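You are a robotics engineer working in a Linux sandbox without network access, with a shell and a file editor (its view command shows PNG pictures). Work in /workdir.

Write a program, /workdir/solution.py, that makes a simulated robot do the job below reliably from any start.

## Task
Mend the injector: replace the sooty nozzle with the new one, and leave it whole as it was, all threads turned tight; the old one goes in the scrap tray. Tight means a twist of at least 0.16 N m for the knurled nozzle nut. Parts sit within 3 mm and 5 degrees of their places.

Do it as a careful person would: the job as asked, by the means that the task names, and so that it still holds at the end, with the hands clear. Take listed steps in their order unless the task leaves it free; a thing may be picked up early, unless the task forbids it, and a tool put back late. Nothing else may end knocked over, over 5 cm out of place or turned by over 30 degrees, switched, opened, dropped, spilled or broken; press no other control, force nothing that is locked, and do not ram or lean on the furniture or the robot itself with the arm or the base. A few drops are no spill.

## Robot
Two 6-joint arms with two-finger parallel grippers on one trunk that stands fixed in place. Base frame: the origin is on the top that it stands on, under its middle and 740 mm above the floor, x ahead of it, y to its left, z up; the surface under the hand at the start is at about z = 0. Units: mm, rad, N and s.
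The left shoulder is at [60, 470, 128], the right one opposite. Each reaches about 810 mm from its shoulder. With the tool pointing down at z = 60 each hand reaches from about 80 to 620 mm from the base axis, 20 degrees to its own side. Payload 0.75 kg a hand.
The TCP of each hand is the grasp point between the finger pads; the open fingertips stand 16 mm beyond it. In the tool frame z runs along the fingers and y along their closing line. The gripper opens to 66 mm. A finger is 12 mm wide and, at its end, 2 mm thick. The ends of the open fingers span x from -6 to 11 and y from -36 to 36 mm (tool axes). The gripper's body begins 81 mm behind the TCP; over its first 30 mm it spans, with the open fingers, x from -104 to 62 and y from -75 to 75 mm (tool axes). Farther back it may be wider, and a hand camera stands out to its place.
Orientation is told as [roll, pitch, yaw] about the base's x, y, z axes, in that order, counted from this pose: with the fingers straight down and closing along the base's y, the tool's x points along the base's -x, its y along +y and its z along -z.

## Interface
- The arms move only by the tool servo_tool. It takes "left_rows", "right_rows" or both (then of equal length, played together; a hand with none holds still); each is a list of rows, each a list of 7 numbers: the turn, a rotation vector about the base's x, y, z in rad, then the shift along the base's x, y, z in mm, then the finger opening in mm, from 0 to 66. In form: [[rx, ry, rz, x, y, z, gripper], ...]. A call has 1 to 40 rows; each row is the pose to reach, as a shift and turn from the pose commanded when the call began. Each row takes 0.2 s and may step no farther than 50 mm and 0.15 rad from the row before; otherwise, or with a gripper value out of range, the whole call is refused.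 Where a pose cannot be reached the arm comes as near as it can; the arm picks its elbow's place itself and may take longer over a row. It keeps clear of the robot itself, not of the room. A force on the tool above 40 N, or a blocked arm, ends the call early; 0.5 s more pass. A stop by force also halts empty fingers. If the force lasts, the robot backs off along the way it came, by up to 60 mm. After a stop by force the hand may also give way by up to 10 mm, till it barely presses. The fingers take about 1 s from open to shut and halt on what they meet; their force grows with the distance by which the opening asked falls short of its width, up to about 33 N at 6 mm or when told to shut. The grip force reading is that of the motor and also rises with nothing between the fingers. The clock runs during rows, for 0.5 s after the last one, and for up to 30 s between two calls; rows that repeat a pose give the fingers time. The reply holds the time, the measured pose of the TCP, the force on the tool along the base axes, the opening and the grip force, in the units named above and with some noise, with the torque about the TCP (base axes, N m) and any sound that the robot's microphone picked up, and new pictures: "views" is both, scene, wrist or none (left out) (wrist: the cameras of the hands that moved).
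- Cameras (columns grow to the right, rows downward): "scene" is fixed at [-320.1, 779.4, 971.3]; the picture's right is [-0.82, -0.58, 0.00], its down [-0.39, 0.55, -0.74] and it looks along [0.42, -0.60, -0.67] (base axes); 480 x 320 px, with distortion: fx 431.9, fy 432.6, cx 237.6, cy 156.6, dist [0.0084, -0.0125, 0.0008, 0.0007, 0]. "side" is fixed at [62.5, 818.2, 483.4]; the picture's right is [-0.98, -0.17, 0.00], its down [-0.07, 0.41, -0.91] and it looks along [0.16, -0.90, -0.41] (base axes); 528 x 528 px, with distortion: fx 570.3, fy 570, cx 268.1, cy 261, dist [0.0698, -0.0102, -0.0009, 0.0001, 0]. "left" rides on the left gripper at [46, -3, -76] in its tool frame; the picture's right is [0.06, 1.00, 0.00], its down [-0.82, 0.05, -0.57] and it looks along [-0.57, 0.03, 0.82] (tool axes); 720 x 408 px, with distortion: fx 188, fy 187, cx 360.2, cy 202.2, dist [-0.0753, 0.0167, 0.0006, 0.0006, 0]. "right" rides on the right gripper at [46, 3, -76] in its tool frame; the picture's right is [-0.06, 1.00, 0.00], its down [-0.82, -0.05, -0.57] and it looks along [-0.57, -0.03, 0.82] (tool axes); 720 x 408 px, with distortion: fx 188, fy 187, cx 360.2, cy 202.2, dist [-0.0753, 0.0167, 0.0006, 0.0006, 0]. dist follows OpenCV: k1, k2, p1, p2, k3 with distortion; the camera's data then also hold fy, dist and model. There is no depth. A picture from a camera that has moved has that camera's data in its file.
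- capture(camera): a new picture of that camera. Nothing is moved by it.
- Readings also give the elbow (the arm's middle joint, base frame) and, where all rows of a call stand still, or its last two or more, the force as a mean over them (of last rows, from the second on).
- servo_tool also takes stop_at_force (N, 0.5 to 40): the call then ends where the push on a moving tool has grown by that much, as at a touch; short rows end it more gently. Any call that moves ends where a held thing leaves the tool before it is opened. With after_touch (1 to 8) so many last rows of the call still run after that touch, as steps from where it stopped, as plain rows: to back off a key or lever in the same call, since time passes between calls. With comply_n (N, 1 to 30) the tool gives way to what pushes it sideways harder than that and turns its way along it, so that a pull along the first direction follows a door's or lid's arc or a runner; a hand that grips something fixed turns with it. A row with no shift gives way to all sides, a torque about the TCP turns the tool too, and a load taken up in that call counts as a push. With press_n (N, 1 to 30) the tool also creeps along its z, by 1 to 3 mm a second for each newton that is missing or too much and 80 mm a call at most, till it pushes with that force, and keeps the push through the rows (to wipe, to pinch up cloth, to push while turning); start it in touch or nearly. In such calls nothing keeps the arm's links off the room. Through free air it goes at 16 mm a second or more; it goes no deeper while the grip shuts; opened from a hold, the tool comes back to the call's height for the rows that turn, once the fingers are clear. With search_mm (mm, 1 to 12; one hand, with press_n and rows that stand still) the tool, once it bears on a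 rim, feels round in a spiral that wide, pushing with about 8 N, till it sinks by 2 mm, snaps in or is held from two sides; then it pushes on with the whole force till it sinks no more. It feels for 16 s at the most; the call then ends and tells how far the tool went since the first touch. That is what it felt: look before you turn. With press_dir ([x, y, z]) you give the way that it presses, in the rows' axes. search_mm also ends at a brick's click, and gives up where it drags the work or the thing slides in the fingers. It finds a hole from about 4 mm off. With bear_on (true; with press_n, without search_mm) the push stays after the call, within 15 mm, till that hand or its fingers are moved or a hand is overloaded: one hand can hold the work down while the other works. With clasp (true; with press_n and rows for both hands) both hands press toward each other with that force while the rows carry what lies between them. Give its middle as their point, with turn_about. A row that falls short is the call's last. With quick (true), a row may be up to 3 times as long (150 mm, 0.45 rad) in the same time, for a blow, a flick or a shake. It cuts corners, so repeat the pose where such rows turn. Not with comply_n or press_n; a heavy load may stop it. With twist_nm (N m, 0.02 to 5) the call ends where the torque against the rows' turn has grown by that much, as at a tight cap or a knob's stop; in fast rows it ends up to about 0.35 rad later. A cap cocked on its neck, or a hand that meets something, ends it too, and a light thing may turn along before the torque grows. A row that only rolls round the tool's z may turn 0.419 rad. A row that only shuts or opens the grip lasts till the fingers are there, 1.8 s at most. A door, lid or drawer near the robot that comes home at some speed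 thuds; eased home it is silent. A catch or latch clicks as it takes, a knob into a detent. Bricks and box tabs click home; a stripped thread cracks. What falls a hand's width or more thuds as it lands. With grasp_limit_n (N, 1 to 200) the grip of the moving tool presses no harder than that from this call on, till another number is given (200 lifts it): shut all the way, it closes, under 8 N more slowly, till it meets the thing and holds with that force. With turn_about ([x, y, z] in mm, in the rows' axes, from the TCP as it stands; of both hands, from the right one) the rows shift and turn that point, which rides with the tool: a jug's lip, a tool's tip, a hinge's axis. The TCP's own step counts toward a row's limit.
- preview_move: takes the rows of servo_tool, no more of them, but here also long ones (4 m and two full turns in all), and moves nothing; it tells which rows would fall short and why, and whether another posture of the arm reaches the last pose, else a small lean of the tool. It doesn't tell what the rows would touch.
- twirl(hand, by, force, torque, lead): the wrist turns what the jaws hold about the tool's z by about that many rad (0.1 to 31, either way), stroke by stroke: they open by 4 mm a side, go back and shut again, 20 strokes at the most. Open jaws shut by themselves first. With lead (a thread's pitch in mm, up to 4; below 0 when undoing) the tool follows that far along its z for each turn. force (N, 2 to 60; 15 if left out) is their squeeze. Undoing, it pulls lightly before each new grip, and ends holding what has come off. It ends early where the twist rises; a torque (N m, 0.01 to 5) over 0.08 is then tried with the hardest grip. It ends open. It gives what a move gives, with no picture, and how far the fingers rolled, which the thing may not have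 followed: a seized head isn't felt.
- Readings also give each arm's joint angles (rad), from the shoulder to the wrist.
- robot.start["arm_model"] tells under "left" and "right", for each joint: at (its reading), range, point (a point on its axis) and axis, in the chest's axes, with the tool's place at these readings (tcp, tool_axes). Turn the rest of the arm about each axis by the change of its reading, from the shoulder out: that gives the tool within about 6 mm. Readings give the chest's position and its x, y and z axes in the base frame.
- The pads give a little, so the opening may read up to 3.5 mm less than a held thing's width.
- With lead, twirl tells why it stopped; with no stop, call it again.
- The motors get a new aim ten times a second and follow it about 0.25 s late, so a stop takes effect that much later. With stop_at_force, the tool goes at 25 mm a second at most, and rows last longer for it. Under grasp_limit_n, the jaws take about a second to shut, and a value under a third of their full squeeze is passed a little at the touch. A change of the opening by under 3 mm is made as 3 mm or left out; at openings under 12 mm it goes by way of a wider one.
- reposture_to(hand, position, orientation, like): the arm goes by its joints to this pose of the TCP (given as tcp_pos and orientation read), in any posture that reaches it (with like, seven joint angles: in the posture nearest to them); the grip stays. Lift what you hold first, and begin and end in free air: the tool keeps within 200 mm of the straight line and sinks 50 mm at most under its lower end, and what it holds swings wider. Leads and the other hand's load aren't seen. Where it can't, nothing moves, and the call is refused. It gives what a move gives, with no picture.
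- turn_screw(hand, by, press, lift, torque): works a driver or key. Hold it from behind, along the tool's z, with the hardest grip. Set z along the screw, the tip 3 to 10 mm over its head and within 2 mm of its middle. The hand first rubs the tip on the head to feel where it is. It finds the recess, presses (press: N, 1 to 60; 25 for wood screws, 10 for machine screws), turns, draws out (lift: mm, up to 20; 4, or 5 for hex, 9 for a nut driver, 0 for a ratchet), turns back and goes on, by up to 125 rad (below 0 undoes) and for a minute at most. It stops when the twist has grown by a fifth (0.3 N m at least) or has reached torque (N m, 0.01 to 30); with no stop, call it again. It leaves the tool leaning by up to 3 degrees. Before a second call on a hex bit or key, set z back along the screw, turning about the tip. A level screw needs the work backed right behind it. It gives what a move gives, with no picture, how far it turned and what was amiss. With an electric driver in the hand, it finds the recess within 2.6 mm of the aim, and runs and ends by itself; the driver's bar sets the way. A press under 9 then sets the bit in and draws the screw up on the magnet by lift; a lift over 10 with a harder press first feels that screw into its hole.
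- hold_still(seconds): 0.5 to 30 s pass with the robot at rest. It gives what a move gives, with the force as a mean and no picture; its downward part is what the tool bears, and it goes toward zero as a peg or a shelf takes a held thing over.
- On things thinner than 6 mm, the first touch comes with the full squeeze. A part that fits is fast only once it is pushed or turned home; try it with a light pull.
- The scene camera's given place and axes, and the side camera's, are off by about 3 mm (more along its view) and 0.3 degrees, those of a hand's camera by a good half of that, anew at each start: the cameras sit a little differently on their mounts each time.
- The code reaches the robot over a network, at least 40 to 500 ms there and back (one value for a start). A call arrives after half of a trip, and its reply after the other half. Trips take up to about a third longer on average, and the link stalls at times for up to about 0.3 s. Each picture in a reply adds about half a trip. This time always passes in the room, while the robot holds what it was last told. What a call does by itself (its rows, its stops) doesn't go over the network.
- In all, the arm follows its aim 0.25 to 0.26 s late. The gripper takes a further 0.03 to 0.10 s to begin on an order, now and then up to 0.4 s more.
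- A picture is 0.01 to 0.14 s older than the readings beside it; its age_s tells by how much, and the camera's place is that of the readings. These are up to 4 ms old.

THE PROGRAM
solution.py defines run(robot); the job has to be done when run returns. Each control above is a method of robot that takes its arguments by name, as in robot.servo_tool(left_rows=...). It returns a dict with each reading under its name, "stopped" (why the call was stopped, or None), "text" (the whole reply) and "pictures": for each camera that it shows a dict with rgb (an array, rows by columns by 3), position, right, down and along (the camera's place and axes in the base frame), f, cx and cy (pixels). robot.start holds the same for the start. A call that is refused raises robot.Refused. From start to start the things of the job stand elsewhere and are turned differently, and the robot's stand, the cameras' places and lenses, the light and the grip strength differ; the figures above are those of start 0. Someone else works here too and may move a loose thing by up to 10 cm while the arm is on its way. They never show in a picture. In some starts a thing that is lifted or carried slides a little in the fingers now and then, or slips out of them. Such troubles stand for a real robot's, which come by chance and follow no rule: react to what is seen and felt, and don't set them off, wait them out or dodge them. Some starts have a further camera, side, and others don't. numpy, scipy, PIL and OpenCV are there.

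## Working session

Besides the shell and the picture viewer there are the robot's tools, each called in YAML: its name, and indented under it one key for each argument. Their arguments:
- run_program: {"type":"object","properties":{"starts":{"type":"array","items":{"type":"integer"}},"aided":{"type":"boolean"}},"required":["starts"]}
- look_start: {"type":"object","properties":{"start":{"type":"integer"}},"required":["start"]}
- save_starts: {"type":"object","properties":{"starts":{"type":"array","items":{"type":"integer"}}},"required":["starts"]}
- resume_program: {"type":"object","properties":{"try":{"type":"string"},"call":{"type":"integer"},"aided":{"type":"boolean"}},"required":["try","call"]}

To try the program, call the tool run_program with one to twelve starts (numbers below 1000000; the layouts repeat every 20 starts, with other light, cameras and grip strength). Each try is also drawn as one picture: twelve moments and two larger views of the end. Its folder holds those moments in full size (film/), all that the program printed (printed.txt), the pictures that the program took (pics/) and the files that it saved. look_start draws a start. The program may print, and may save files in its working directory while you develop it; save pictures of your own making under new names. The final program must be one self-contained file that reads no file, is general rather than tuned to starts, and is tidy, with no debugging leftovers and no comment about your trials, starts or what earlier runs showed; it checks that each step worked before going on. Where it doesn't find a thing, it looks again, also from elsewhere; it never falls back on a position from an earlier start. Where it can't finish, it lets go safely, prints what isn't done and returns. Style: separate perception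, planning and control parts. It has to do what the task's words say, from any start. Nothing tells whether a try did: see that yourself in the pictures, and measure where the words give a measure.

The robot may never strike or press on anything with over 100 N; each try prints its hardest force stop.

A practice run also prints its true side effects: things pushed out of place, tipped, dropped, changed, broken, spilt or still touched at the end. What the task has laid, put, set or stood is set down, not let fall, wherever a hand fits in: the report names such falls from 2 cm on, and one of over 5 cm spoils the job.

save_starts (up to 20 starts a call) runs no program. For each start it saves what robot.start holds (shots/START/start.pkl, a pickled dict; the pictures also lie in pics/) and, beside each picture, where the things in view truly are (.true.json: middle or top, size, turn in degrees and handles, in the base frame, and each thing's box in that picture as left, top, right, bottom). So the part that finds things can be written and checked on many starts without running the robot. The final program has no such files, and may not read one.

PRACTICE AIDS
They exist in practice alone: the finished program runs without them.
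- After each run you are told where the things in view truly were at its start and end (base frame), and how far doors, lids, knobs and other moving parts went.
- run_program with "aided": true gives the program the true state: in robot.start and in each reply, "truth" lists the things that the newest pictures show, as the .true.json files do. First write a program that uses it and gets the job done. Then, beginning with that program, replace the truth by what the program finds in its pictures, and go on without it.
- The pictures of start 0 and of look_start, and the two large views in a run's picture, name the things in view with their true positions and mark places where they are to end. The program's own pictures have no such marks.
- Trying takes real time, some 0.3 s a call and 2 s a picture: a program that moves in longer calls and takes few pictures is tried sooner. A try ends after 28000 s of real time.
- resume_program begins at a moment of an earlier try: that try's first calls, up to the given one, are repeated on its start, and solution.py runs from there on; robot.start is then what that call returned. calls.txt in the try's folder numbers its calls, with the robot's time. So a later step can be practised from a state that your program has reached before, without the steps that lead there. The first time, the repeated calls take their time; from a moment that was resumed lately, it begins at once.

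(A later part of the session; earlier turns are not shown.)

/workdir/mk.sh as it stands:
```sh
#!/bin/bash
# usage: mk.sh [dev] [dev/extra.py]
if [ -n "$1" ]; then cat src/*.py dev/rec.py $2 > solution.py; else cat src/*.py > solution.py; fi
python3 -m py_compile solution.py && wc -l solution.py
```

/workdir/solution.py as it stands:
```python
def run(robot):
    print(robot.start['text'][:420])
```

```bash
cd /workdir && ./mk.sh && cat dev/rec.py && cat dev/drop.py
```

```text
2071 solution.py


import pickle as _pickle, time as _time, traceback as _tb
np.set_printoptions(precision=1,suppress=True,linewidth=200)
LOG=[]; _S=dict(t=0,truth=None,calls=0,pics=0,job=None,depth=0)
_F=open('trace.txt','w')
def _p(*a): print('%5.0f c%-3d'%(_S['t'],_S['calls']),' '*_S['depth'],*a,file=_F,flush=True)
_NAMES={'sooty nozzle':'sooty nozzle','new nozzle':'new nozzle','nut':'knurled nozzle nut','sleeve':'copper sealing sleeve','spacer':'spacer'}
def _truth(name):
    for t in _S['truth'] or []:
        if _NAMES.get(name,name) in t['name'] and 'centre' in t: return t
class _Robot:
    def __init__(s,r): s.r=r; s.start=r.start; s.Refused=r.Refused; _S['truth']=r.start.get('truth')
    def __getattr__(s,k):
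        def f(*a,**kw):
            r=getattr(s.r,k)(*a,**kw); _S['calls']+=1; _S['t']=r.get('time_s',_S['t'])
            if k=='capture':
                _S['truth']=r.pop('truth',None); pic=r['pictures'][kw['camera']]; pic['_n']=(_S['calls'],kw['camera']); _S['pics']+=1
            if r.get('stopped'): _p('STOP',r['stopped'])
            for l in r.get('text','').split('\n'):
                if any(w in l for w in ('sound','thud','crack','click','short','heard')): _p('TEXT',l[:200])
            return r
        return f
_vi=View.__init__
def _init(s,picture,pose=None):
    _vi(s,picture,pose); s.n=picture.get('_n',(0,'scene' if s.rgb.shape[1]==480 else 'side' if s.rgb.shape[1]==528 else 'hand')); s.tool=None; s.meta={k:v for k,v in picture.items() if k!='rgb'}
View.__init__=_init
_mf=mask_fingers
def mask_fingers(view,tool,gap): view.tool=((view.pose.inverse()@tool).R,(view.pose.inverse()@tool).p,gap); _mf(view,tool,gap)
def _mname(m):
    if m is VISE: return 'vise'
    if m is TRAY: return 'tray'
    if m is TRAY_HULL: return 'hull'
    for q in _S['job'].bench.parts if _S['job'] else []:
        if q.model is m: return q.name
    return 'fingers' if isinstance(m.shapes[0],Wire) else 'whole'
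_search=search
def search(view,model,expected,covariance,tries=3,**kw):
    f=_search(view,model,expected,covariance,tries,**kw); n=_mname(model); T=lambda p:(p.R,p.p); st=[x.name for x in _tb.extract_stack(limit=3)]; who=st[0] if st[1]=='confirm' else st[1]
    if st[1]=='confirm' and who=='<genexpr>': who='recover'
    t=_truth(n)
    LOG.append(dict(n=view.n,meta=view.meta,cam=T(view.pose),tool=view.tool,blockers=[(_mname(m),T(p)) for m,p in view.blockers],model=n,expected=T(expected),cov=covariance,fit=T(f.pose),support=f.support,count=f.count,merit=f.merit,who=who,truth=_S['truth']))
    m=expected.motion_to(f.pose); s=''
    if t is not None and who in('spot','true_hold','identify','recover'):
        q=[q for q in _S['job'].bench.parts if q.name==n][0]
        s='foot %s err %s tilt %.1f/%d'%(f.pose.p,f.pose.apply(UP*q.height/2)-t['centre']-_S['off'],np.degrees(angle_between(f.pose.axis,UP)),t['tilt'])
    elif who in('spot','true_hold','identify','recover'): s='foot %s tilt %.1f'%(f.pose.p,np.degrees(angle_between(f.pose.axis,UP)))
    if who not in('fit_resting','<genexpr>','fit_held') and n!='fingers': _p('#%d'%(len(LOG)-1),who,n,'sup %.2f n %d d'%(f.support,f.count),m[3:],np.degrees(m[:3]),s)
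    return f
_S['off']=np.zeros(3)
_fh=fit_held
def fit_held(view,part,gripped,closing):
    k=len(LOG); f=_fh(view,part,gripped,closing); es=LOG[k:]; del LOG[k:]
    e=es[0]; e['who']='true_hold'; LOG.append(e)
    if f is None: _p('#%d'%k,'true_hold',part.name,'NONE',['%.2f'%x['support'] for x in es]); return f
    e.update(fit=(f.pose.R,f.pose.p),support=f.support,count=f.count); t=_truth(part.name); m=gripped.motion_to(f.pose)
    _p('#%d'%k,'true_hold',part.name,'sup %.2f n %d d'%(f.support,f.count),m[3:],np.degrees(m[:3]),'foot',f.pose.p,'err',t and part.middle(f.pose)-t['centre']-_S['off'],'tilt %.1f/%s'%(np.degrees(angle_between(f.pose.axis,UP)),t and t['tilt']))
    return f
def _short(a):
    if isinstance(a,Arm): return a.hand
    if isinstance(a,Part): return a.name
    if isinstance(a,Pose): return str(a.p)
    if isinstance(a,(float,int)): return '%.2f'%a
    if isinstance(a,Plan): return 'cost %.0f %s lean %.0f goal %s %s'%(a.cost,a.arm.hand,np.degrees(np.arcsin(-a.axes[2,0])),a.goal.p,a.goal.axis)
    if isinstance(a,Exception): return str(a)
    if isinstance(a,(tuple,)): return '('+' '.join(map(_short,a))+')'
    if isinstance(a,(bool,type(None),str)): return str(a)
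    return ''
def _wrap(cls,name,after=None,enter=True):
    f=getattr(cls,name)
    def g(s,*a,**k):
        if enter: _p('>',name,*map(_short,a)); _S['depth']+=1
        c=_S['calls']
        try: r=f(s,*a,**k)
        except Exception as e:
            if not getattr(e,'told',0): e.told=1; _p('!!',name,repr(e))
            raise
        finally: _S['depth']-=enter
        if after: _p('<',name,'%d calls'%(_S['calls']-c),_short(r),after(s,a,r))
        return r
    setattr(cls,name,g)
def _fix(s,a,r):
    t=None
    for x in s.robot.start.get('truth') or []:
        if x['name']=='knurled nozzle nut': t=x
    if t: _S['off']=(s.bench.vise.p-t['centre'])*[1,1,0]
    return s.bench.vise.p,'yaw %.1f'%np.degrees(rotvec(s.bench.vise.R)[2]),'off',_S['off']
def _arm(s,a,r):
    e=''
    if a and isinstance(a[0],Pose):
        m=s._miss(a[0],np.array(a[1],float) if len(a)>1 and np.ndim(a[1]) else np.zeros(3))[0]; e='miss %s %s'%(m[3:],np.degrees(m[:3]))
    return 'p %s q6 %.2f %s F %s gap %.1f'%(s.pose.p,s.angles[5],e,s.reply[s.hand+'_force'],s.gap)
for n in ('pick','place','carry','release','take_nut_off','undo','tighten','run_down','withdraw','check_injector','lift','set_down','bring'):
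    for c in (Job,Carrier,Turner):
        if hasattr(c,n): _wrap(c,n)
for n in ('survey','overview','hover','recover'): _wrap(Crew,n)
_wrap(Crew,'find_vise',_fix); _wrap(Crew,'find',lambda s,a,r:(a[0].pose.p,a[0].pose.axis,_truth(a[0].name) and _truth(a[0].name)['centre'])); _wrap(Crew,'find_tray',lambda s,a,r:s.bench.tray.p-_S['off'])
for n in ('travel','settle','slide','roll','grasp'): _wrap(Arm,n,_arm,False)
_wrap(Arm,'mean_twist',lambda s,a,r:'q6 %.3f p %s'%(s.angles[5],s.pose.p),False); _wrap(Crew,'follow_tray',lambda s,a,r:(s.bench.tray.p-_S['off'],_truth('scrap tray') and _truth('scrap tray')['centre']),False)
_ji=Job.__init__
def _jinit(s,robot): _ji(s,robot); _S['job']=s
Job.__init__=_jinit
_run=run
def run(robot):
    t0=_time.process_time()
    try: _run(_Robot(robot))
    except Exception: print(_tb.format_exc()[-900:])
    finally:
        b=_S['job'].bench; np.savez_compressed('chart.npz',bare=b.bare,covered=b.covered); _pickle.dump(LOG,open('log.pkl','wb')); print('time %.0f calls %d pics %d cpu %.0f'%(_S['t'],_S['calls'],_S['pics'],_time.process_time()-t0))


_rng=np.random.default_rng()
_left={}
def _swing(s,target,speed,_f=Arm.swing):
    if not _left: _left.update({n:int(_rng.integers(1,3)) if n in('nut','sleeve') else 1 for n in _NAMES if n!='spacer'})
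    if s.load is not None:
        _left[s.load.name]-=1
        if _left[s.load.name]==0:
            send=s._send; part=s.load
            def cut(aims,**k):
                del s._send
                i=int(_rng.integers(2,max(3,len(aims)-2))); aims=aims[:min(i+3,40)]
                rows=[[*map(float,s.aim.motion_to(a)),0. if j<i else part.width+14.] for j,a in enumerate(aims)]
                s._take(s.robot.servo_tool(**{s.hand+'_rows':rows+rows[-1:]})); s.aim=aims[-1]
                _p('DROP',part.name,s.load_pose.p); print('DROP',part.name,s.load_pose.p)
                return s._send([s.aim]*4)
            s._send=cut
    return _f(s,target,speed)
Arm.swing=_swing
```

run_program:
  starts: [104,107,110]

```text
start 104: the program ran to its end; ended at 651 s after 405 calls; force stops 0; side effects: none; picture: runs/026_start104/film.png
truly, at the start (base frame, mm): new nozzle middle [138.0, -192.0, 27.0], turned -163.0 degrees; copper sealing sleeve middle [225.0, -50.0, 127.0], turned -90.0 degrees; knurled nozzle nut middle [225.0, -50.0, 97.0], turned -90.0 degrees; sooty nozzle middle [225.0, -50.0, 121.0], turned -90.0 degrees; scrap top [137.0, 132.0, 4.0], turned -125.0 degrees; leaflet middle [433.0, -92.0, 133.0], turned -80.0 degrees; scrap tray middle [137.0, 132.0, 13.0], turned -125.0 degrees
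truly, at the end (base frame, mm): new nozzle middle [225.0, -50.0, 121.0], turned -168.0 degrees; copper sealing sleeve middle [225.0, -50.0, 127.0], turned -91.0 degrees; knurled nozzle nut middle [225.0, -50.0, 97.0], turned 112.0 degrees; sooty nozzle middle [139.0, 133.0, 31.0], turned -59.0 degrees; scrap top [137.0, 132.0, 4.0], turned -125.0 degrees; scrap tray middle [137.0, 132.0, 13.0], turned -125.0 degrees; leaflet middle [433.0, -92.0, 133.0], turned -80.0 degrees
The injector is mended, and the sooty nozzle is in the scrap tray.

start 107: the program ran to its end; ended at 646 s after 463 calls; force stops 0; side effects: none; picture: runs/026_start107/film.png
truly, at the start (base frame, mm): new nozzle middle [171.0, -62.0, 27.0], turned 21.0 degrees; copper sealing sleeve middle [275.0, -100.0, 127.0], turned -90.0 degrees; knurled nozzle nut middle [275.0, -100.0, 97.0], turned -90.0 degrees; sooty nozzle middle [275.0, -100.0, 121.0], turned -90.0 degrees; scrap top [276.0, 109.0, 4.0], turned -103.0 degrees; scrap tray middle [276.0, 109.0, 13.0], turned -103.0 degrees; leaflet middle [562.0, -72.0, 133.0], turned -92.0 degrees
truly, at the end (base frame, mm): new nozzle middle [275.0, -100.0, 121.0], turned 6.0 degrees; copper sealing sleeve middle [275.0, -101.0, 127.0], turned -91.0 degrees; knurled nozzle nut middle [275.0, -100.0, 97.0], turned 114.0 degrees; sooty nozzle middle [277.0, 113.0, 31.0], turned -99.0 degrees; scrap top [276.0, 109.0, 4.0], turned -103.0 degrees; pump vane middle [290.0, 443.0, 16.0], turned -90.0 degrees; drive gear middle [370.0, 464.0, 29.0], turned -90.0 degrees; pump vane middle [290.0, 481.0, 16.0], turned -90.0 degrees; brass thumb nut middle [220.0, 470.0, 8.0], turned -90.0 degrees; vane rack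 middle [290.0, 500.0, 6.0], turned -90.0 degrees; pump rotor middle [370.0, 536.0, 26.0], turned -90.0 degrees; shaft rack middle [370.0, 500.0, 13.0], turned -90.0 degrees; feed pump block middle [300.0, 700.0, 41.0], turned -90.0 degrees; scrap tray middle [276.0, 109.0, 13.0], turned -103.0 degrees
The injector is mended, and the sooty nozzle is in the scrap tray.

start 110: the program ran to its end; ended at 613 s after 441 calls; force stops 0; side effects: none; picture: runs/026_start110/film.png
truly, at the start (base frame, mm): new nozzle middle [214.0, -132.0, 27.0], turned 156.0 degrees; copper sealing sleeve middle [275.0, -50.0, 127.0], turned -90.0 degrees; knurled nozzle nut middle [275.0, -50.0, 97.0], turned -90.0 degrees; sooty nozzle middle [275.0, -50.0, 121.0], turned -90.0 degrees; scrap top [145.0, 88.0, 4.0], turned -123.0 degrees; scrap tray middle [145.0, 88.0, 13.0], turned -123.0 degrees; leaflet middle [609.0, -35.0, 133.0], turned -79.0 degrees
truly, at the end (base frame, mm): new nozzle middle [275.0, -50.0, 121.0], turned 176.0 degrees; copper sealing sleeve middle [275.0, -50.0, 127.0], turned -141.0 degrees; knurled nozzle nut middle [275.0, -50.0, 97.0], turned -23.0 degrees; sooty nozzle middle [144.0, 89.0, 31.0], turned -22.0 degrees; scrap top [145.0, 88.0, 4.0], turned -123.0 degrees; pump vane middle [290.0, 493.0, 16.0], turned -90.0 degrees; drive gear middle [370.0, 514.0, 29.0], turned -90.0 degrees; pump vane middle [290.0, 531.0, 16.0], turned -90.0 degrees; brass thumb nut middle [220.0, 520.0, 8.0], turned -90.0 degrees; vane rack middle [290.0, 550.0, 6.0], turned -90.0 degrees; pump rotor middle [370.0, 586.0, 26.0], turned -90.0 degrees; shaft rack middle [370.0, 550.0, 13.0], turned -90.0 degrees
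While trying to put the sleeve on: the sleeve is not in its place.
The injector is mended, and the sooty nozzle is in the scrap tray.
```

View /workdir/runs/026_start110/film.png

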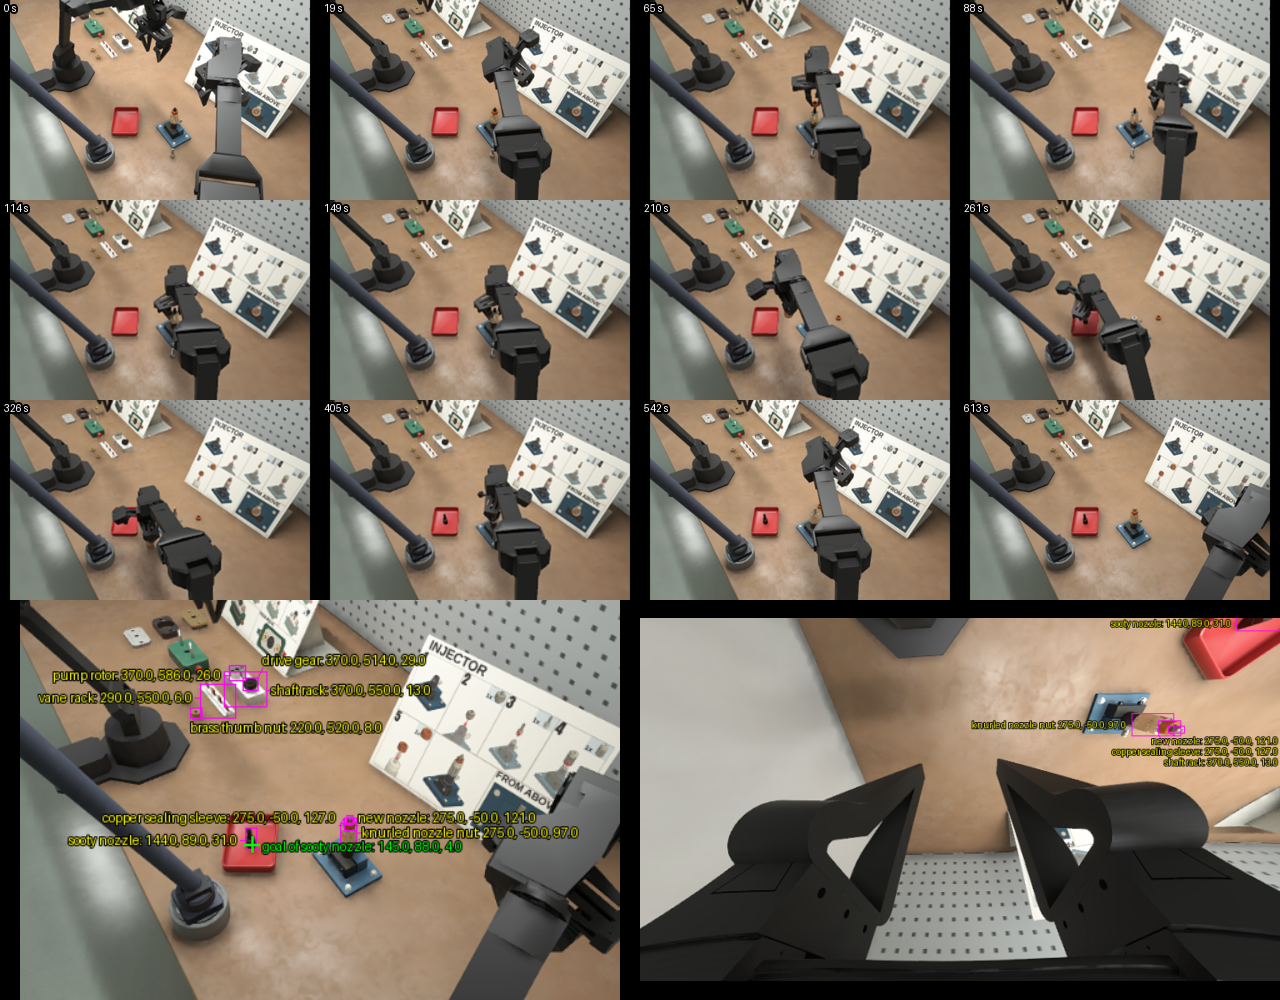

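```bash
cd /workdir && cp solution.py dev/fallback_026.py && mkdir -p dev/bak && cp -r src dev/bak/src_026 && ls runs/026_start110 && cat runs/026_start110/printed.txt && ls runs/026_start110/pics | wc -l && du -sh runs && df -h /workdir | tail -1
```

```text
calls.txt
film
film.png
pics
printed.txt
solution.py
While trying to put the sleeve on: the sleeve is not in its place.
The injector is mended, and the sooty nozzle is in the scrap tray.
174
1.5G	runs
/dev/vda        252G  3.0G   79G   4% /
```

```bash
cd /workdir && ./mk.sh dev
```

```text
2180 solution.py
```

run_program:
  starts: [120,121,122,123,125,126,128,129]
  aided: true

```text
start 120: the program ran to its end; ended at 573 s after 442 calls; force stops 0; side effects: none; picture: runs/027_start120/film.png
truly, at the start (base frame, mm): new nozzle middle [330.0, -35.0, 27.0], turned -24.0 degrees; copper sealing sleeve middle [275.0, 50.0, 127.0], turned -90.0 degrees; knurled nozzle nut middle [275.0, 50.0, 97.0], turned -90.0 degrees; sooty nozzle middle [275.0, 50.0, 121.0], turned -90.0 degrees; scrap top [203.0, 234.0, 4.0], turned -89.0 degrees; scrap tray middle [203.0, 234.0, 13.0], turned -89.0 degrees; leaflet middle [566.0, -75.0, 133.0], turned -100.0 degrees
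truly, at the end (base frame, mm): new nozzle middle [275.0, 50.0, 121.0], turned 108.0 degrees; copper sealing sleeve middle [274.0, 51.0, 127.0], turned -151.0 degrees; knurled nozzle nut middle [275.0, 50.0, 97.0], turned -47.0 degrees; sooty nozzle middle [202.0, 231.0, 31.0], turned -53.0 degrees; scrap top [203.0, 234.0, 4.0], turned -89.0 degrees; scrap tray middle [203.0, 234.0, 13.0], turned -89.0 degrees; drive gear middle [370.0, 614.0, 29.0], turned -90.0 degrees; brass thumb nut middle [220.0, 620.0, 8.0], turned -90.0 degrees; vane rack middle [290.0, 650.0, 6.0], turned -90.0 degrees; shaft rack middle [370.0, 650.0, 13.0], turned -90.0 degrees; pump rotor middle [370.0, 686.0, 26.0], turned -90.0 degrees
The injector is mended, and the sooty nozzle is in the scrap tray.
time 573 calls 442 pics 74 cpu 50

start 121: the program ran to its end; ended at 592 s after 392 calls; force stops 0; side effects: none; picture: runs/027_start121/film.png
truly, at the start (base frame, mm): new nozzle middle [194.0, 6.0, 27.0], turned -108.0 degrees; copper sealing sleeve middle [275.0, 50.0, 127.0], turned -90.0 degrees; knurled nozzle nut middle [275.0, 50.0, 97.0], turned -90.0 degrees; sooty nozzle middle [275.0, 50.0, 121.0], turned -90.0 degrees; scrap top [250.0, 230.0, 4.0], turned -76.0 degrees; scrap tray middle [250.0, 230.0, 13.0], turned -76.0 degrees; drive gear middle [370.0, 614.0, 29.0], turned -90.0 degrees; pump vane middle [290.0, 593.0, 16.0], turned -90.0 degrees; pump vane middle [290.0, 631.0, 16.0], turned -90.0 degrees; brass thumb nut middle [220.0, 620.0, 8.0], turned -90.0 degrees; shaft rack middle [370.0, 650.0, 13.0], turned -90.0 degrees
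truly, at the end (base frame, mm): new nozzle middle [275.0, 50.0, 121.0], turned -15.0 degrees; copper sealing sleeve middle [274.0, 51.0, 127.0], turned 1.0 degrees; knurled nozzle nut middle [275.0, 50.0, 97.0], turned -15.0 degrees; sooty nozzle middle [250.0, 232.0, 31.0], turned -29.0 degrees; scrap top [250.0, 230.0, 4.0], turned -76.0 degrees; scrap tray middle [250.0, 230.0, 13.0], turned -76.0 degrees
The injector is mended, and the sooty nozzle is in the scrap tray.
time 592 calls 392 pics 74 cpu 51

start 122: the program ran to its end; ended at 686 s after 457 calls; force stops 0; side effects: none; picture: runs/027_start122/film.png
truly, at the start (base frame, mm): new nozzle middle [318.0, -87.0, 27.0], turned 16.0 degrees; copper sealing sleeve middle [175.0, -50.0, 127.0], turned -90.0 degrees; knurled nozzle nut middle [175.0, -50.0, 97.0], turned -90.0 degrees; sooty nozzle middle [175.0, -50.0, 121.0], turned -90.0 degrees; scrap top [202.0, 125.0, 4.0], turned -51.0 degrees; drive gear middle [270.0, 514.0, 29.0], turned -90.0 degrees; pump rotor middle [270.0, 586.0, 26.0], turned -90.0 degrees; shaft rack middle [270.0, 550.0, 13.0], turned -90.0 degrees; pump vane middle [190.0, 493.0, 16.0], turned -90.0 degrees; pump vane middle [190.0, 531.0, 16.0], turned -90.0 degrees; leaflet middle [484.0, -45.0, 133.0], turned -94.0 degrees; vane rack middle [190.0, 550.0, 6.0], turned -90.0 degrees; brass thumb nut middle [120.0, 520.0, 8.0], turned -90.0 degrees; leaflet middle [478.0, 750.0, 133.0], turned -90.0 degrees; feed pump block middle [200.0, 750.0, 41.0], turned -90.0 degrees
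truly, at the end (base frame, mm): new nozzle middle [175.0, -50.0, 121.0], turned -80.0 degrees; copper sealing sleeve middle [175.0, -50.0, 127.0], turned 166.0 degrees; knurled nozzle nut middle [175.0, -50.0, 97.0], turned -1.0 degrees; sooty nozzle middle [203.0, 125.0, 31.0], turned -139.0 degrees; scrap top [202.0, 125.0, 4.0], turned -51.0 degrees; drive gear middle [270.0, 514.0, 29.0], turned -90.0 degrees; shaft rack middle [270.0, 550.0, 13.0], turned -90.0 degrees; pump rotor middle [270.0, 586.0, 26.0], turned -90.0 degrees; vane rack middle [190.0, 550.0, 6.0], turned -90.0 degrees; scrap tray middle [202.0, 125.0, 13.0], turned -51.0 degrees
While trying to put the sleeve on: the sleeve is not in its place.
The injector is mended, and the sooty nozzle is in the scrap tray.
time 686 calls 457 pics 87 cpu 61

start 123: the program ran to its end; ended at 598 s after 402 calls; force stops 0; side effects: none; picture: runs/027_start123/film.png
truly, at the start (base frame, mm): new nozzle middle [132.0, -80.0, 27.0], turned 127.0 degrees; copper sealing sleeve middle [225.0, -50.0, 127.0], turned -90.0 degrees; knurled nozzle nut middle [225.0, -50.0, 97.0], turned -90.0 degrees; sooty nozzle middle [225.0, -50.0, 121.0], turned -90.0 degrees; scrap top [164.0, 110.0, 4.0], turned -110.0 degrees; leaflet middle [467.0, -71.0, 133.0], turned -70.0 degrees; scrap tray middle [164.0, 110.0, 13.0], turned -110.0 degrees
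truly, at the end (base frame, mm): new nozzle middle [225.0, -50.0, 121.0], turned 141.0 degrees; copper sealing sleeve middle [224.0, -51.0, 127.0], turned -89.0 degrees; knurled nozzle nut middle [225.0, -50.0, 97.0], turned 6.0 degrees; sooty nozzle middle [164.0, 110.0, 31.0], turned -43.0 degrees; scrap top [164.0, 109.0, 4.0], turned -110.0 degrees; drive gear middle [320.0, 514.0, 29.0], turned -90.0 degrees; pump vane middle [240.0, 493.0, 16.0], turned -90.0 degrees; pump vane middle [240.0, 531.0, 16.0], turned -90.0 degrees; brass thumb nut middle [170.0, 520.0, 8.0], turned -90.0 degrees; vane rack middle [240.0, 550.0, 6.0], turned -90.0 degrees; pump rotor middle [320.0, 586.0, 26.0], turned -90.0 degrees; shaft rack middle [320.0, 550.0, 13.0], turned -90.0 degrees; scrap tray middle [164.0, 109.0, 13.0], turned -110.0 degrees
The injector is mended, and the sooty nozzle is in the scrap tray.
time 598 calls 402 pics 74 cpu 51

start 125: the program ran to its end; ended at 789 s after 530 calls; force stops 1, the hardest at 43 N; side effects: none; picture: runs/027_start125/film.png
truly, at the start (base frame, mm): new nozzle middle [127.0, -104.0, 27.0], turned 177.0 degrees; copper sealing sleeve middle [225.0, -100.0, 127.0], turned -90.0 degrees; knurled nozzle nut middle [225.0, -100.0, 97.0], turned -90.0 degrees; sooty nozzle middle [225.0, -100.0, 121.0], turned -90.0 degrees; scrap top [157.0, 115.0, 4.0], turned -74.0 degrees; drive gear middle [320.0, 464.0, 29.0], turned -90.0 degrees; pump rotor middle [320.0, 536.0, 26.0], turned -90.0 degrees; shaft rack middle [320.0, 500.0, 13.0], turned -90.0 degrees; pump vane middle [240.0, 481.0, 16.0], turned -90.0 degrees; pump vane middle [240.0, 443.0, 16.0], turned -90.0 degrees; vane rack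 middle [240.0, 500.0, 6.0], turned -90.0 degrees; leaflet middle [528.0, 700.0, 133.0], turned -90.0 degrees; leaflet middle [515.0, -82.0, 133.0], turned -79.0 degrees; feed pump block middle [250.0, 700.0, 41.0], turned -90.0 degrees
truly, at the end (base frame, mm): new nozzle middle [225.0, -100.0, 121.0], turned -115.0 degrees; copper sealing sleeve middle [225.0, -99.0, 127.0], turned -98.0 degrees; knurled nozzle nut middle [225.0, -100.0, 97.0], turned 32.0 degrees; sooty nozzle middle [158.0, 115.0, 31.0], turned -97.0 degrees; scrap top [157.0, 115.0, 4.0], turned -74.0 degrees; drive gear middle [320.0, 464.0, 29.0], turned -90.0 degrees; pump vane middle [240.0, 443.0, 16.0], turned -90.0 degrees; pump vane middle [240.0, 481.0, 16.0], turned -90.0 degrees; pump rotor middle [320.0, 536.0, 26.0], turned -90.0 degrees; shaft rack middle [320.0, 500.0, 13.0], turned -90.0 degrees; vane rack middle [240.0, 500.0, 6.0], turned -90.0 degrees
While trying to put the sleeve on: the sleeve is not in its place.
While trying to look the injector over: the sleeve is not in its place.
While trying to look the injector over: the sleeve is not in its place.
While trying to look the injector over: the sleeve is not in its place.
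While trying to find the sleeve: the right hand met something.
The injector is mended, and the sooty nozzle is in the scrap tray.
time 789 calls 530 pics 116 cpu 81

start 126: the program ran to its end; ended at 789 s after 447 calls; force stops 0; side effects: none; picture: runs/027_start126/film.png
truly, at the start (base frame, mm): new nozzle middle [342.0, -105.0, 27.0], turned -79.0 degrees; copper sealing sleeve middle [225.0, 0.0, 127.0], turned -90.0 degrees; knurled nozzle nut middle [225.0, 0.0, 97.0], turned -90.0 degrees; sooty nozzle middle [225.0, 0.0, 121.0], turned -90.0 degrees; scrap top [111.0, 202.0, 4.0], turned -110.0 degrees; scrap tray middle [111.0, 202.0, 13.0], turned -110.0 degrees; leaflet middle [552.0, -85.0, 133.0], turned -75.0 degrees
truly, at the end (base frame, mm): new nozzle middle [225.0, 0.0, 121.0], turned -83.0 degrees; copper sealing sleeve middle [225.0, 1.0, 127.0], turned -90.0 degrees; knurled nozzle nut middle [225.0, 0.0, 97.0], turned 5.0 degrees; sooty nozzle middle [110.0, 200.0, 31.0], turned -53.0 degrees; scrap top [110.0, 201.0, 4.0], turned -110.0 degrees; brass thumb nut middle [170.0, 570.0, 8.0], turned -90.0 degrees; shaft rack middle [320.0, 600.0, 13.0], turned -90.0 degrees; scrap tray middle [110.0, 201.0, 13.0], turned -110.0 degrees
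The injector is mended, and the sooty nozzle is in the scrap tray.
time 788 calls 447 pics 78 cpu 51

start 128: the program ran to its end; ended at 574 s after 428 calls; force stops 0; side effects: none; picture: runs/027_start128/film.png
truly, at the start (base frame, mm): new nozzle middle [105.0, -75.0, 27.0], turned -167.0 degrees; copper sealing sleeve middle [175.0, 50.0, 127.0], turned -90.0 degrees; knurled nozzle nut middle [175.0, 50.0, 97.0], turned -90.0 degrees; sooty nozzle middle [175.0, 50.0, 121.0], turned -90.0 degrees; scrap top [41.0, 152.0, 4.0], turned -104.0 degrees; leaflet middle [434.0, 13.0, 133.0], turned -103.0 degrees; scrap tray middle [41.0, 152.0, 13.0], turned -104.0 degrees
truly, at the end (base frame, mm): new nozzle middle [175.0, 51.0, 121.0], turned 134.0 degrees; copper sealing sleeve middle [175.0, 50.0, 127.0], turned -78.0 degrees; knurled nozzle nut middle [175.0, 50.0, 97.0], turned -34.0 degrees; sooty nozzle middle [40.0, 150.0, 31.0], turned -53.0 degrees; scrap top [41.0, 152.0, 4.0], turned -104.0 degrees; drive gear middle [270.0, 614.0, 29.0], turned -90.0 degrees; shaft rack middle [270.0, 650.0, 13.0], turned -90.0 degrees; brass thumb nut middle [120.0, 620.0, 8.0], turned -90.0 degrees; pump rotor middle [270.0, 686.0, 26.0], turned -90.0 degrees; vane rack middle [190.0, 650.0, 6.0], turned -90.0 degrees
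While trying to put the nut on: the nut is not in its place.
The injector is mended, and the sooty nozzle is in the scrap tray.
time 574 calls 428 pics 83 cpu 61

start 129: the program ran to its end; ended at 838 s after 455 calls; force stops 0; side effects: none; picture: runs/027_start129/film.png
truly, at the start (base frame, mm): new nozzle middle [366.0, 3.0, 27.0], turned 44.0 degrees; copper sealing sleeve middle [275.0, 0.0, 127.0], turned -90.0 degrees; knurled nozzle nut middle [275.0, 0.0, 97.0], turned -90.0 degrees; sooty nozzle middle [275.0, 0.0, 121.0], turned -90.0 degrees; scrap top [298.0, 221.0, 4.0], turned -62.0 degrees; leaflet middle [506.0, -38.0, 133.0], turned -91.0 degrees; scrap tray middle [298.0, 221.0, 13.0], turned -62.0 degrees
truly, at the end (base frame, mm): nozzle spacer middle [275.0, 0.0, 90.0], turned -90.0 degrees; new nozzle middle [275.0, 0.0, 121.0], turned -74.0 degrees; copper sealing sleeve middle [274.0, 0.0, 127.0], turned -101.0 degrees; knurled nozzle nut middle [275.0, 0.0, 97.0], turned -68.0 degrees; sooty nozzle middle [299.0, 224.0, 31.0], turned -16.0 degrees; scrap top [298.0, 221.0, 4.0], turned -62.0 degrees; pump vane middle [290.0, 543.0, 16.0], turned -90.0 degrees; drive gear middle [370.0, 564.0, 29.0], turned -90.0 degrees; brass thumb nut middle [220.0, 570.0, 8.0], turned -90.0 degrees; pump vane middle [290.0, 581.0, 16.0], turned -90.0 degrees; scrap tray middle [298.0, 221.0, 13.0], turned -62.0 degrees; vane rack middle [290.0, 600.0, 6.0], turned -90.0 degrees; shaft rack middle [370.0, 600.0, 13.0], turned -90.0 degrees; pump rotor middle [370.0, 636.0, 26.0], turned -90.0 degrees
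While trying to put the nut on: the nut is not in its place.
The injector is mended, and the sooty nozzle is in the scrap tray.
time 838 calls 455 pics 87 cpu 63
```

```bash
cd /workdir && cat dev/tr.sh; grep -n '!!\|STOP\|TEXT' runs/027_start*/trace.txt | cut -c1-200
```

```text
#!/bin/bash
# tr.sh RUN from to
sed 's/  */ /g' runs/$1/trace.txt | awk -v a=${2:-0} -v b=${3:-99999} '$1>=a && $1<=b' | grep -v "${4:-true_on\|< settle\|< roll\|< travel\|< grasp}" | cut -c1-${5:-150}
runs/027_start122/trace.txt:312:  572 c387    !! pick Mishap('the sleeve is not in its place')
runs/027_start125/trace.txt:323:  541 c404    !! place Mishap('the sleeve is not in its place')
runs/027_start125/trace.txt:334:  548 c412   !! check_injector Mishap('the sleeve is not in its place')
runs/027_start125/trace.txt:345:  555 c420   !! check_injector Mishap('the sleeve is not in its place')
runs/027_start125/trace.txt:356:  562 c428   !! check_injector Mishap('the sleeve is not in its place')
runs/027_start125/trace.txt:387:  610 c458     TEXT left hand out of reach, approached as far as the arm can: row 2 (row 2: the arm would meet the robot's body; short by 8.0 mm and 0.0 rad)
runs/027_start125/trace.txt:398:  636 c467     TEXT left hand out of reach, approached as far as the arm can: row 14 (row 14: the arm would meet the robot's body; short by 5.0 mm and 0.017 rad)
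runs/027_start125/trace.txt:399:  636 c468     TEXT left hand out of reach, approached as far as the arm can: row 1 (row 1: the arm would meet the robot's body; short by 4.0 mm and 0.0 rad)
runs/027_start125/trace.txt:455:  775 c520     STOP stopped in row 32 (right hand): the force on the tool passed its limit at 43 N (the readings are from after the stop); the commanded pose is now the
runs/027_start125/trace.txt:456:  775 c520     !! travel Mishap('the right hand met something')
runs/027_start128/trace.txt:207:  294 c205    !! pick Mishap('the nut is not in its place')
runs/027_start129/trace.txt:219:  432 c224    !! pick Mishap('the nut is not in its place')
```

```bash
cd /workdir && dev/tr.sh 027_start125 500 800 "true_on\|< settle\|< roll\|< grasp" 190
```

```text
 502 c371 #281 spot sleeve sup 0.63 n 115 d [-0.1 -0.1 0.2] [-0. 0.1 0. ] foot [360.4 -99.7 -2. ] err [-0.9 4.9 -2. ] tilt 0.1/0
 504 c372 > lift right
 506 c374 #283 true_hold sleeve sup 0.81 n 71 d [ 0.2 -0.3 0.3] [ 0.1 0.2 -0. ] foot [357.3 -99.4 31.9] err [-0.9 4.3 -2.1] tilt 0.9/1
 506 c374 > place right [235.3 -99.6 121. ]
 506 c374 > bring right [235.3 -99.6 121. ] 37.00
 514 c377 < travel 3 calls None p [236.3 -97.4 174.2] q6 0.00 miss [-0.1 -0.1 0.7] [-0.1 0.2 -0.2] F [0.4, 2.8, 5.6] gap 19.3
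 516 c379 #285 true_hold sleeve sup 0.79 n 73 d [ 0.1 -0.3 0.4] [ 0.5 -0.1 -0. ] foot [ 234.9 -100.2 157.3] err [ 0.6 0.4 -1.7] tilt 0.3/1
 519 c383 #287 true_hold sleeve sup 0.75 n 72 d [ 0.1 -0.3 0.4] [ 0.3 -0. 0. ] foot [236.1 -99.9 150.6] err [ 0.7 0.7 -1.4] tilt 0.2/1
 536 c399 < slide 7 calls 0.00 p [236.3 -98. 136.8] q6 0.00 miss [-0.3 0.6 -2. ] [-0.1 0.1 -0.2] F [0.1, 0.1, 11.0] gap 19.3
 536 c400 #289 true_hold sleeve sup 0.71 n 27 d [-0.1 0. -1. ] [-0.4 0.2 -0. ] foot [235.3 -99.8 118.6] err [ 0. 0.9 -2.4] tilt 0.6/0
 536 c400 > release right
 541 c404 #291 spot sleeve sup 0.78 n 66 d [ 0.5 -0.7 -0.7] [-0. 0. -0.] foot [ 235.9 -100.4 120.3] err [ 0.6 0.2 -0.7] tilt 0.0/0
 541 c404 !! place Mishap('the sleeve is not in its place')
 541 c404 > recover sleeve
 541 c404 > hover sleeve [235.3 -99.6 121. ]
 544 c407 < travel 3 calls None p [236.1 -97.4 175.2] q6 0.00 miss [0.3 0. 0.3] [ 0. -0. -0.1] F [2.2, 2.7, 6.2] gap 66.0
 544 c408 #294 recover sleeve sup 0.81 n 69 d [ 0.5 -1. -0.5] [ 0. 0. -0.] foot [ 235.8 -100.6 120.5] err [ 0.5 0. -0.5] tilt 0.0/0
 544 c408 > check_injector
 544 c408 > hover sleeve [ 235.8 -100.6 120.5]
 548 c411 < travel 3 calls None p [237.5 -98.8 175.2] q6 -0.01 miss [-0.6 0.5 0.3] [-0.2 0.1 0.4] F [1.3, 2.6, 4.9] gap 66.0
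 548 c412 #297 spot sleeve sup 0.82 n 69 d [-0.2 -0.1 -0.1] [ 0. 0. -0.] foot [ 235.6 -100.7 120.4] err [ 0.3 -0.1 -0.6] tilt 0.0/0
 548 c412 !! check_injector Mishap('the sleeve is not in its place')
 548 c412 > recover sleeve
 548 c412 > hover sleeve [235.3 -99.6 121. ]
 551 c415 < travel 3 calls None p [237. -97.3 175.5] q6 0.00 miss [-0.6 -0. -0. ] [ 0. 0.2 -0.2] F [0.3, 4.3, 6.2] gap 66.0
 551 c416 #300 recover sleeve sup 0.83 n 68 d [ 0.4 -1. -0.7] [ 0. 0. -0.] foot [ 235.7 -100.6 120.3] err [ 0.4 0. -0.7] tilt 0.0/0
 551 c416 > check_injector
 551 c416 > hover sleeve [ 235.7 -100.6 120.3]
 555 c419 < travel 3 calls None p [236.9 -98.7 175.1] q6 -0.01 miss [-0.1 0.4 0.4] [ 0.1 -0. 0.3] F [1.0, 1.6, 5.1] gap 66.0
 555 c420 #303 spot sleeve sup 0.82 n 67 d [ 0. 0. -0.2] [0. 0. 0.] foot [ 235.7 -100.6 120.1] err [ 0.4 0. -0.9] tilt 0.0/0
 555 c420 !! check_injector Mishap('the sleeve is not in its place')
 555 c420 > recover sleeve
 555 c420 > hover sleeve [235.3 -99.6 121. ]
 558 c423 < travel 3 calls None p [236. -97.3 175.3] q6 -0.00 miss [ 0.4 -0.1 0.2] [ 0. 0. -0.1] F [1.9, 2.1, 6.3] gap 66.0
 558 c424 #306 recover sleeve sup 0.76 n 68 d [ 0.4 -1. -0.5] [ 0. 0. -0.] foot [ 235.7 -100.6 120.5] err [ 0.4 -0. -0.5] tilt 0.0/0
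 558 c424 > check_injector
 558 c424 > hover sleeve [ 235.7 -100.6 120.5]
 562 c427 < travel 3 calls None p [236.7 -98.8 175.7] q6 -0.01 miss [ 0. 0.4 -0.2] [0.1 0. 0.2] F [2.6, 1.9, 5.5] gap 66.0
 562 c428 #309 spot sleeve sup 0.85 n 67 d [ 0. -0.1 -0.3] [ 0. 0. -0.] foot [ 235.7 -100.7 120.2] err [ 0.4 -0.1 -0.8] tilt 0.0/0
 562 c428 !! check_injector Mishap('the sleeve is not in its place')
 562 c428 > recover sleeve
 562 c428 > hover sleeve [235.3 -99.6 121. ]
 565 c431 < travel 3 calls None p [235.1 -96.1 175.8] q6 -0.00 miss [ 1.2 -1.2 -0.3] [-0. -0.1 -0.2] F [1.7, 2.5, 6.5] gap 66.0
 565 c432 #312 recover sleeve sup 0.83 n 69 d [ 0.3 -1. -0.4] [ 0. 0. -0.] foot [ 235.6 -100.7 120.6] err [ 0.3 -0. -0.4] tilt 0.0/0
 565 c432 > find sleeve 
 565 c432 > overview right 
 570 c434 < travel 2 calls None p [225.2 -99.6 205.2] q6 -1.15 miss [ 0.4 -1.1 0.1] [-0. 0.3 0. ] F [1.0, -0.8, -7.9] gap 66.0
 572 c436 < travel 1 calls None p [ 164.5 -100.9 215.5] q6 -1.16 miss [-0.7 0.2 -0.4] [0. 0.4 0.1] F [5.1, 14.8, 2.6] gap 66.0
 574 c438 < travel 1 calls None p [ 288.1 -100. 213.9] q6 -1.18 miss [-0.8 -0.6 1.1] [-0.1 -0.4 0.4] F [-1.4, -5.8, 1.1] gap 66.0
 576 c440 < travel 1 calls None p [ 334.8 -101.4 239.6] q6 -1.23 miss [ 2.4 0.8 -0.2] [ 0.1 -0.4 -0.1] F [7.1, 14.2, 5.1] gap 66.0
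 576 c443 > hover sleeve [232.1 300.3 0. ]
 585 c444 < travel 1 calls None p [ 248.2 -401.9 325.2] q6 -0.36 miss [ 1.8 1.9 -5.2] [-0.1 1. -0.1] F [5.9, 3.8, 5.9] gap 66.0
 585 c444 > overview left 
 589 c445 < travel 1 calls None p [200.9 -19.7 194.8] q6 1.29 miss [-0.2 -0.2 10.5] [-1. 0.2 0.1] F [-4.7, 20.2, -7.0] gap 66.0
 591 c447 < travel 1 calls None p [139.7 -19.7 218.3] q6 1.36 miss [-0.8 -0.2 -3.2] [-0. 0.5 0.1] F [-1.7, 9.1, -7.8] gap 66.0
 594 c449 < travel 1 calls None p [260.9 -18.7 213.5] q6 1.24 miss [ 1.5 -1.2 1.5] [-0.4 -0.5 -0.1] F [-0.5, -2.7, -0.3] gap 66.0
 596 c451 < travel 1 calls None p [312.6 -19.9 239.5] q6 1.22 miss [-0.2 0. -0.1] [-0.1 0.1 -0. ] F [2.4, -6.5, 1.3] gap 66.0
 602 c454 < travel 2 calls None p [233.7 299.3 51.2] q6 -0.02 miss [ 0.2 -0.8 2.3] [-0.2 -0.3 0.2] F [-0.3, -1.3, 6.0] gap 66.0
 602 c455 #448 identify sleeve sup 0.07 n 115 d [ 0. -0. -0.] [ 0. 0. -0.] foot [251.7 302.5 0.3] err [ 16.3 403.1 -120.7] tilt 0.0/0
 602 c455 > hover sleeve [16.1 42.1 0. ]
 610 c458 TEXT left hand out of reach, approached as far as the arm can: row 2 (row 2: the arm would meet the robot's body; short by 8.0 mm and 0.0 rad)
 610 c458 < travel 3 calls None p [26.2 49.6 70.1] q6 1.40 miss [ -3.8 -2. -20.5] [0.3 0.4 0.7] F [1.2, 0.7, 4.3] gap 66.0
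 610 c459 #460 identify sleeve sup 0.52 n 57 d [0. 0. 0.1] [-0. 0. 0.2] foot [15. 33.5 10.9] err [-221.9 128.3 -116.1] tilt 90.0/0
 610 c459 > hover sleeve [ 142.6 -179.8 0. ]
 617 c461 < travel 2 calls None p [255.7 398.8 339.2] q6 0.30 miss [ -5.7 1.2 -19.2] [0.6 0.4 2.2] F [1.6, -0.7, -6.9] gap 66.0
 624 c463 < travel 2 calls None p [ 141.6 -178.1 53.6] q6 0.98 miss [-0.6 0.2 -0.1] [ 0.2 0.3 -0.4] F [0.3, 2.6, 5.7] gap 66.0
 624 c464 #472 identify sleeve sup 0.02 n 59 d [0.1 0.1 0. ] [ 0. 0. -0.] foot [ 149.5 -178.6 10.6] err [ -91.4 -75.8 -116.4] tilt 90.0/0
 624 c464 > hover sleeve [ 95.3 370.3 0. ]
 632 c466 < travel 2 calls None p [ 249.7 -400.1 322.1] q6 -0.36 miss [ 0.3 0.1 -2.1] [-0.5 0.6 -0. ] F [0.4, 1.7, -7.9] gap 66.0
 636 c467 TEXT left hand out of reach, approached as far as the arm can: row 14 (row 14: the arm would meet the robot's body; short by 5.0 mm and 0.017 rad)
 636 c468 TEXT left hand out of reach, approached as far as the arm can: row 1 (row 1: the arm would meet the robot's body; short by 4.0 mm and 0.0 rad)
 636 c468 < travel 2 calls None p [108.3 359.9 100.5] q6 -0.09 miss [-11.6 6.5 -47.6] [ 5. 2.3 -1.1] F [3.6, -8.2, -2.0] gap 66.0
 636 c469 #484 identify sleeve sup 0.30 n 57 d [0. 0. 0.1] [-0. -0. -0.4] foot [ 94.5 379.8 10.6] err [-136.6 476.2 -116.3] tilt 90.0/0
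 641 c470 < travel 1 calls None p [266.7 375.5 371.5] q6 0.44 miss [-16.7 24.5 -51.5] [ 0.4 5.9 -0.6] F [-5.9, 2.9, -9.4] gap 66.0
 641 c470 > overview right 
 645 c471 < travel 1 calls None p [219.3 0.3 195.8] q6 -1.24 miss [ 0.7 -0.3 9.5] [ 1.5 -0.3 0.3] F [-7.3, -19.7, -7.6] gap 66.0
 647 c473 < travel 1 calls None p [157.5 0.5 208.2] q6 -1.30 miss [ 0.7 -0.5 6.9] [ 1. -0.3 0.2] F [4.3, 15.2, 1.7] gap 66.0
 650 c475 < travel 1 calls None p [281.2 2.3 217.7] q6 -1.20 miss [ 0.4 -2.3 -2.6] [-0.5 -0.2 -0.3] F [4.5, 12.3, 1.0] gap 66.0
 652 c477 < travel 1 calls None p [331.2 -1.2 238.8] q6 -1.20 miss [0.4 1.2 0.5] [ 0.2 -0.1 -0. ] F [8.0, 22.9, 8.3] gap 66.0
 652 c480 > hover sleeve [230.3 302.2 0. ]
 663 c481 < travel 1 calls None p [ 246.3 -403.5 325.2] q6 -0.36 miss [ 3.7 3.5 -5.2] [-0.4 1.9 0.1] F [7.4, 5.0, 8.2] gap 66.0
 669 c483 < travel 2 calls None p [240.9 291.3 111.3] q6 -0.03 miss [ -8.8 9.2 -57.8] [ 5. 4.7 -0.1] F [-0.7, -0.7, 6.1] gap 66.0
 669 c484 #639 identify sleeve sup 0.07 n 101 d [-0.1 0.3 -0. ] [ 0. -0. -0.4] foot [230.4 312.1 10.4] err [ -10.7 411.3 -116.6] tilt 90.0/0
 669 c484 > hover sleeve [-12.9 38.3 0. ]
 680 c486 < travel 2 calls None p [ -5.3 49.4 107.4] q6 -2.11 miss [-10.7 -3.4 -57.8] [-4.8 -4.4 2.2] F [0.7, -2.0, 5.7] gap 66.0
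 680 c487 #651 identify sleeve sup 0.60 n 57 d [0.1 0. 0.1] [ 0. 0. -0.2] foot [-9.9 35.1 10.7] err [-243.4 130.1 -116.3] tilt 90.0/0
 680 c487 > hover sleeve [ 151.3 -167.9 0. ]
 692 c489 < travel 2 calls None p [266.5 382. 374.2] q6 0.38 miss [-16.5 18. -54.2] [0.7 6.5 1.1] F [2.1, -1.6, -2.3] gap 66.0
 702 c491 < travel 2 calls None p [ 149.8 -168.9 52.9] q6 2.38 miss [-0.7 -0.2 0.6] [ 0.2 0.3 -0.4] F [0.3, 2.4, 5.8] gap 66.0
 702 c492 #663 identify sleeve sup 0.12 n 105 d [-0.5 -0.2 0. ] [-0. 0. -0.4] foot [ 133. -176.9 10.9] err [ -96.6 -74.4 -116.1] tilt 90.0/0
 702 c492 > hover sleeve [287.6 278.5 0. ]
 713 c494 < travel 2 calls None p [ 249.3 -401. 322.9] q6 -0.37 miss [ 0.7 1. -2.9] [-0.4 0.7 0.2] F [-0.3, 0.9, -7.6] gap 66.0
 719 c496 < travel 2 calls None p [308.5 282.7 114.2] q6 -0.03 miss [-19. -5.8 -60.7] [ 4. 5.4 -2.3] F [-0.7, 1.6, 3.3] gap 66.0
 719 c497 #675 identify sleeve sup 0.09 n 56 d [-0.1 0.1 0.1] [-0. 0. -0.] foot [273. 282.8 10.6] err [ 43.3 385.5 -116.4] tilt 90.0/0
 719 c497 > overview left 
 724 c498 < travel 1 calls None p [239.1 169.3 262.8] q6 1.08 miss [-29.3 0.7 -57.5] [ 0.9 5.4 -1.7] F [-4.7, 10.4, -8.0] gap 66.0
 726 c500 < travel 1 calls None p [167.7 162.7 269.8] q6 1.13 miss [-19.5 7.3 -54.7] [ 1. 4.9 -1. ] F [5.7, -11.3, 4.1] gap 66.0
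 729 c502 < travel 1 calls None p [288.6 164.2 269.6] q6 1.09 miss [-16.9 5.8 -54.6] [0.4 4.8 0.6] F [6.1, -11.7, 6.4] gap 66.0
 731 c504 < travel 1 calls None p [339.8 165.8 293.2] q6 1.14 miss [-18.2 4.2 -53.8] [0.6 4.7 0.2] F [4.4, -11.3, 4.0] gap 66.0
 731 c507 > hover sleeve [244.7 289.3 0. ]
 742 c509 < travel 2 calls None p [255. 281.7 113.2] q6 -0.03 miss [ -8.5 5.8 -59.7] [4.5 4.9 0. ] F [-0.7, -1.3, 6.1] gap 66.0
 742 c510 #812 identify sleeve sup 0.11 n 101 d [-0.1 0. -0. ] [-0. 0. -0.] foot [236.7 292.3 10.4] err [ 3.6 398.6 -116.6] tilt 90.0/0
 742 c510 > hover sleeve [ 271.1 -262. 0. ]
 747 c511 < travel 1 calls None p [265.9 385.7 376.1] q6 0.37 miss [-15.9 14.3 -56.1] [0.7 6.7 0.8] F [1.8, -1.3, -7.2] gap 66.0
 751 c513 < travel 2 calls None p [ 271.9 -260.8 53. ] q6 -0.01 miss [0.9 0.5 0.5] [ 0. -0. -0.1] F [1.0, 3.0, 6.3] gap 66.0
 751 c514 #824 identify sleeve sup 0.03 n 59 d [-0. 0. 0.] [-0. 0. 0.1] foot [ 261.8 -265.6 10.5] err [ 31.9 -162.3 -116.5] tilt 90.0/0
 751 c514 > hover sleeve [ 508.8 -310.2 0. ]
 764 c517 < travel 3 calls None p [ 507.4 -317. 50.3] q6 -1.58 miss [-0.6 -0. 0.6] [0.2 0. 0.3] F [3.6, 0.1, 4.3] gap 66.0
 764 c518 #836 identify sleeve sup 0.43 n 59 d [-0. 0. -0.1] [0. 0. 0.2] foot [ 501.6 -302.1 10.4] err [ 262.6 -196.7 -116.6] tilt 90.0/0
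 764 c518 > hover sleeve [ -9.9 -84.9 0. ]
 775 c520 STOP stopped in row 32 (right hand): the force on the tool passed its limit at 43 N (the readings are from after the stop); the commanded pose is now the measured one
 775 c520 !! travel Mishap('the right hand met something')
 775 c520 > recover sleeve
 775 c520 > hover sleeve [235.3 -99.6 121. ]
 780 c523 < travel 3 calls None p [236. -97. 176.] q6 -0.00 miss [ 0.3 -0.4 -0.5] [-0.3 -0. 0.2] F [2.6, 2.2, 5.5] gap 66.0
 780 c524 #839 recover sleeve sup 0.81 n 74 d [-0.3 0.9 -0.5] [-0. 0. 0.] foot [235.1 -98.8 120.5] err [-0.3 -0.1 -0.5] tilt 0.0/0
 780 c524 > check_injector
 780 c524 > hover sleeve [235.1 -98.8 120.5]
 783 c527 < travel 3 calls None p [236.3 -96.6 176.1] q6 0.00 miss [-0.1 0.1 -0.6] [-0.1 0.1 -0.1] F [0.5, 3.7, 5.8] gap 66.0
 783 c528 #842 spot sleeve sup 0.86 n 71 d [ 0.1 -0.1 -0.4] [-0. 0. 0.] foot [235.2 -98.9 120.1] err [-0.1 -0.3 -0.9] tilt 0.0/0
 783 c528 > withdraw
 789 c530 < travel 2 calls None p [ 248.2 -402.3 324.4] q6 -0.37 miss [ 1.8 2.3 -4.4] [-0.3 1.2 0.4] F [6.9, 4.6, 4.8] gap 66.0
```

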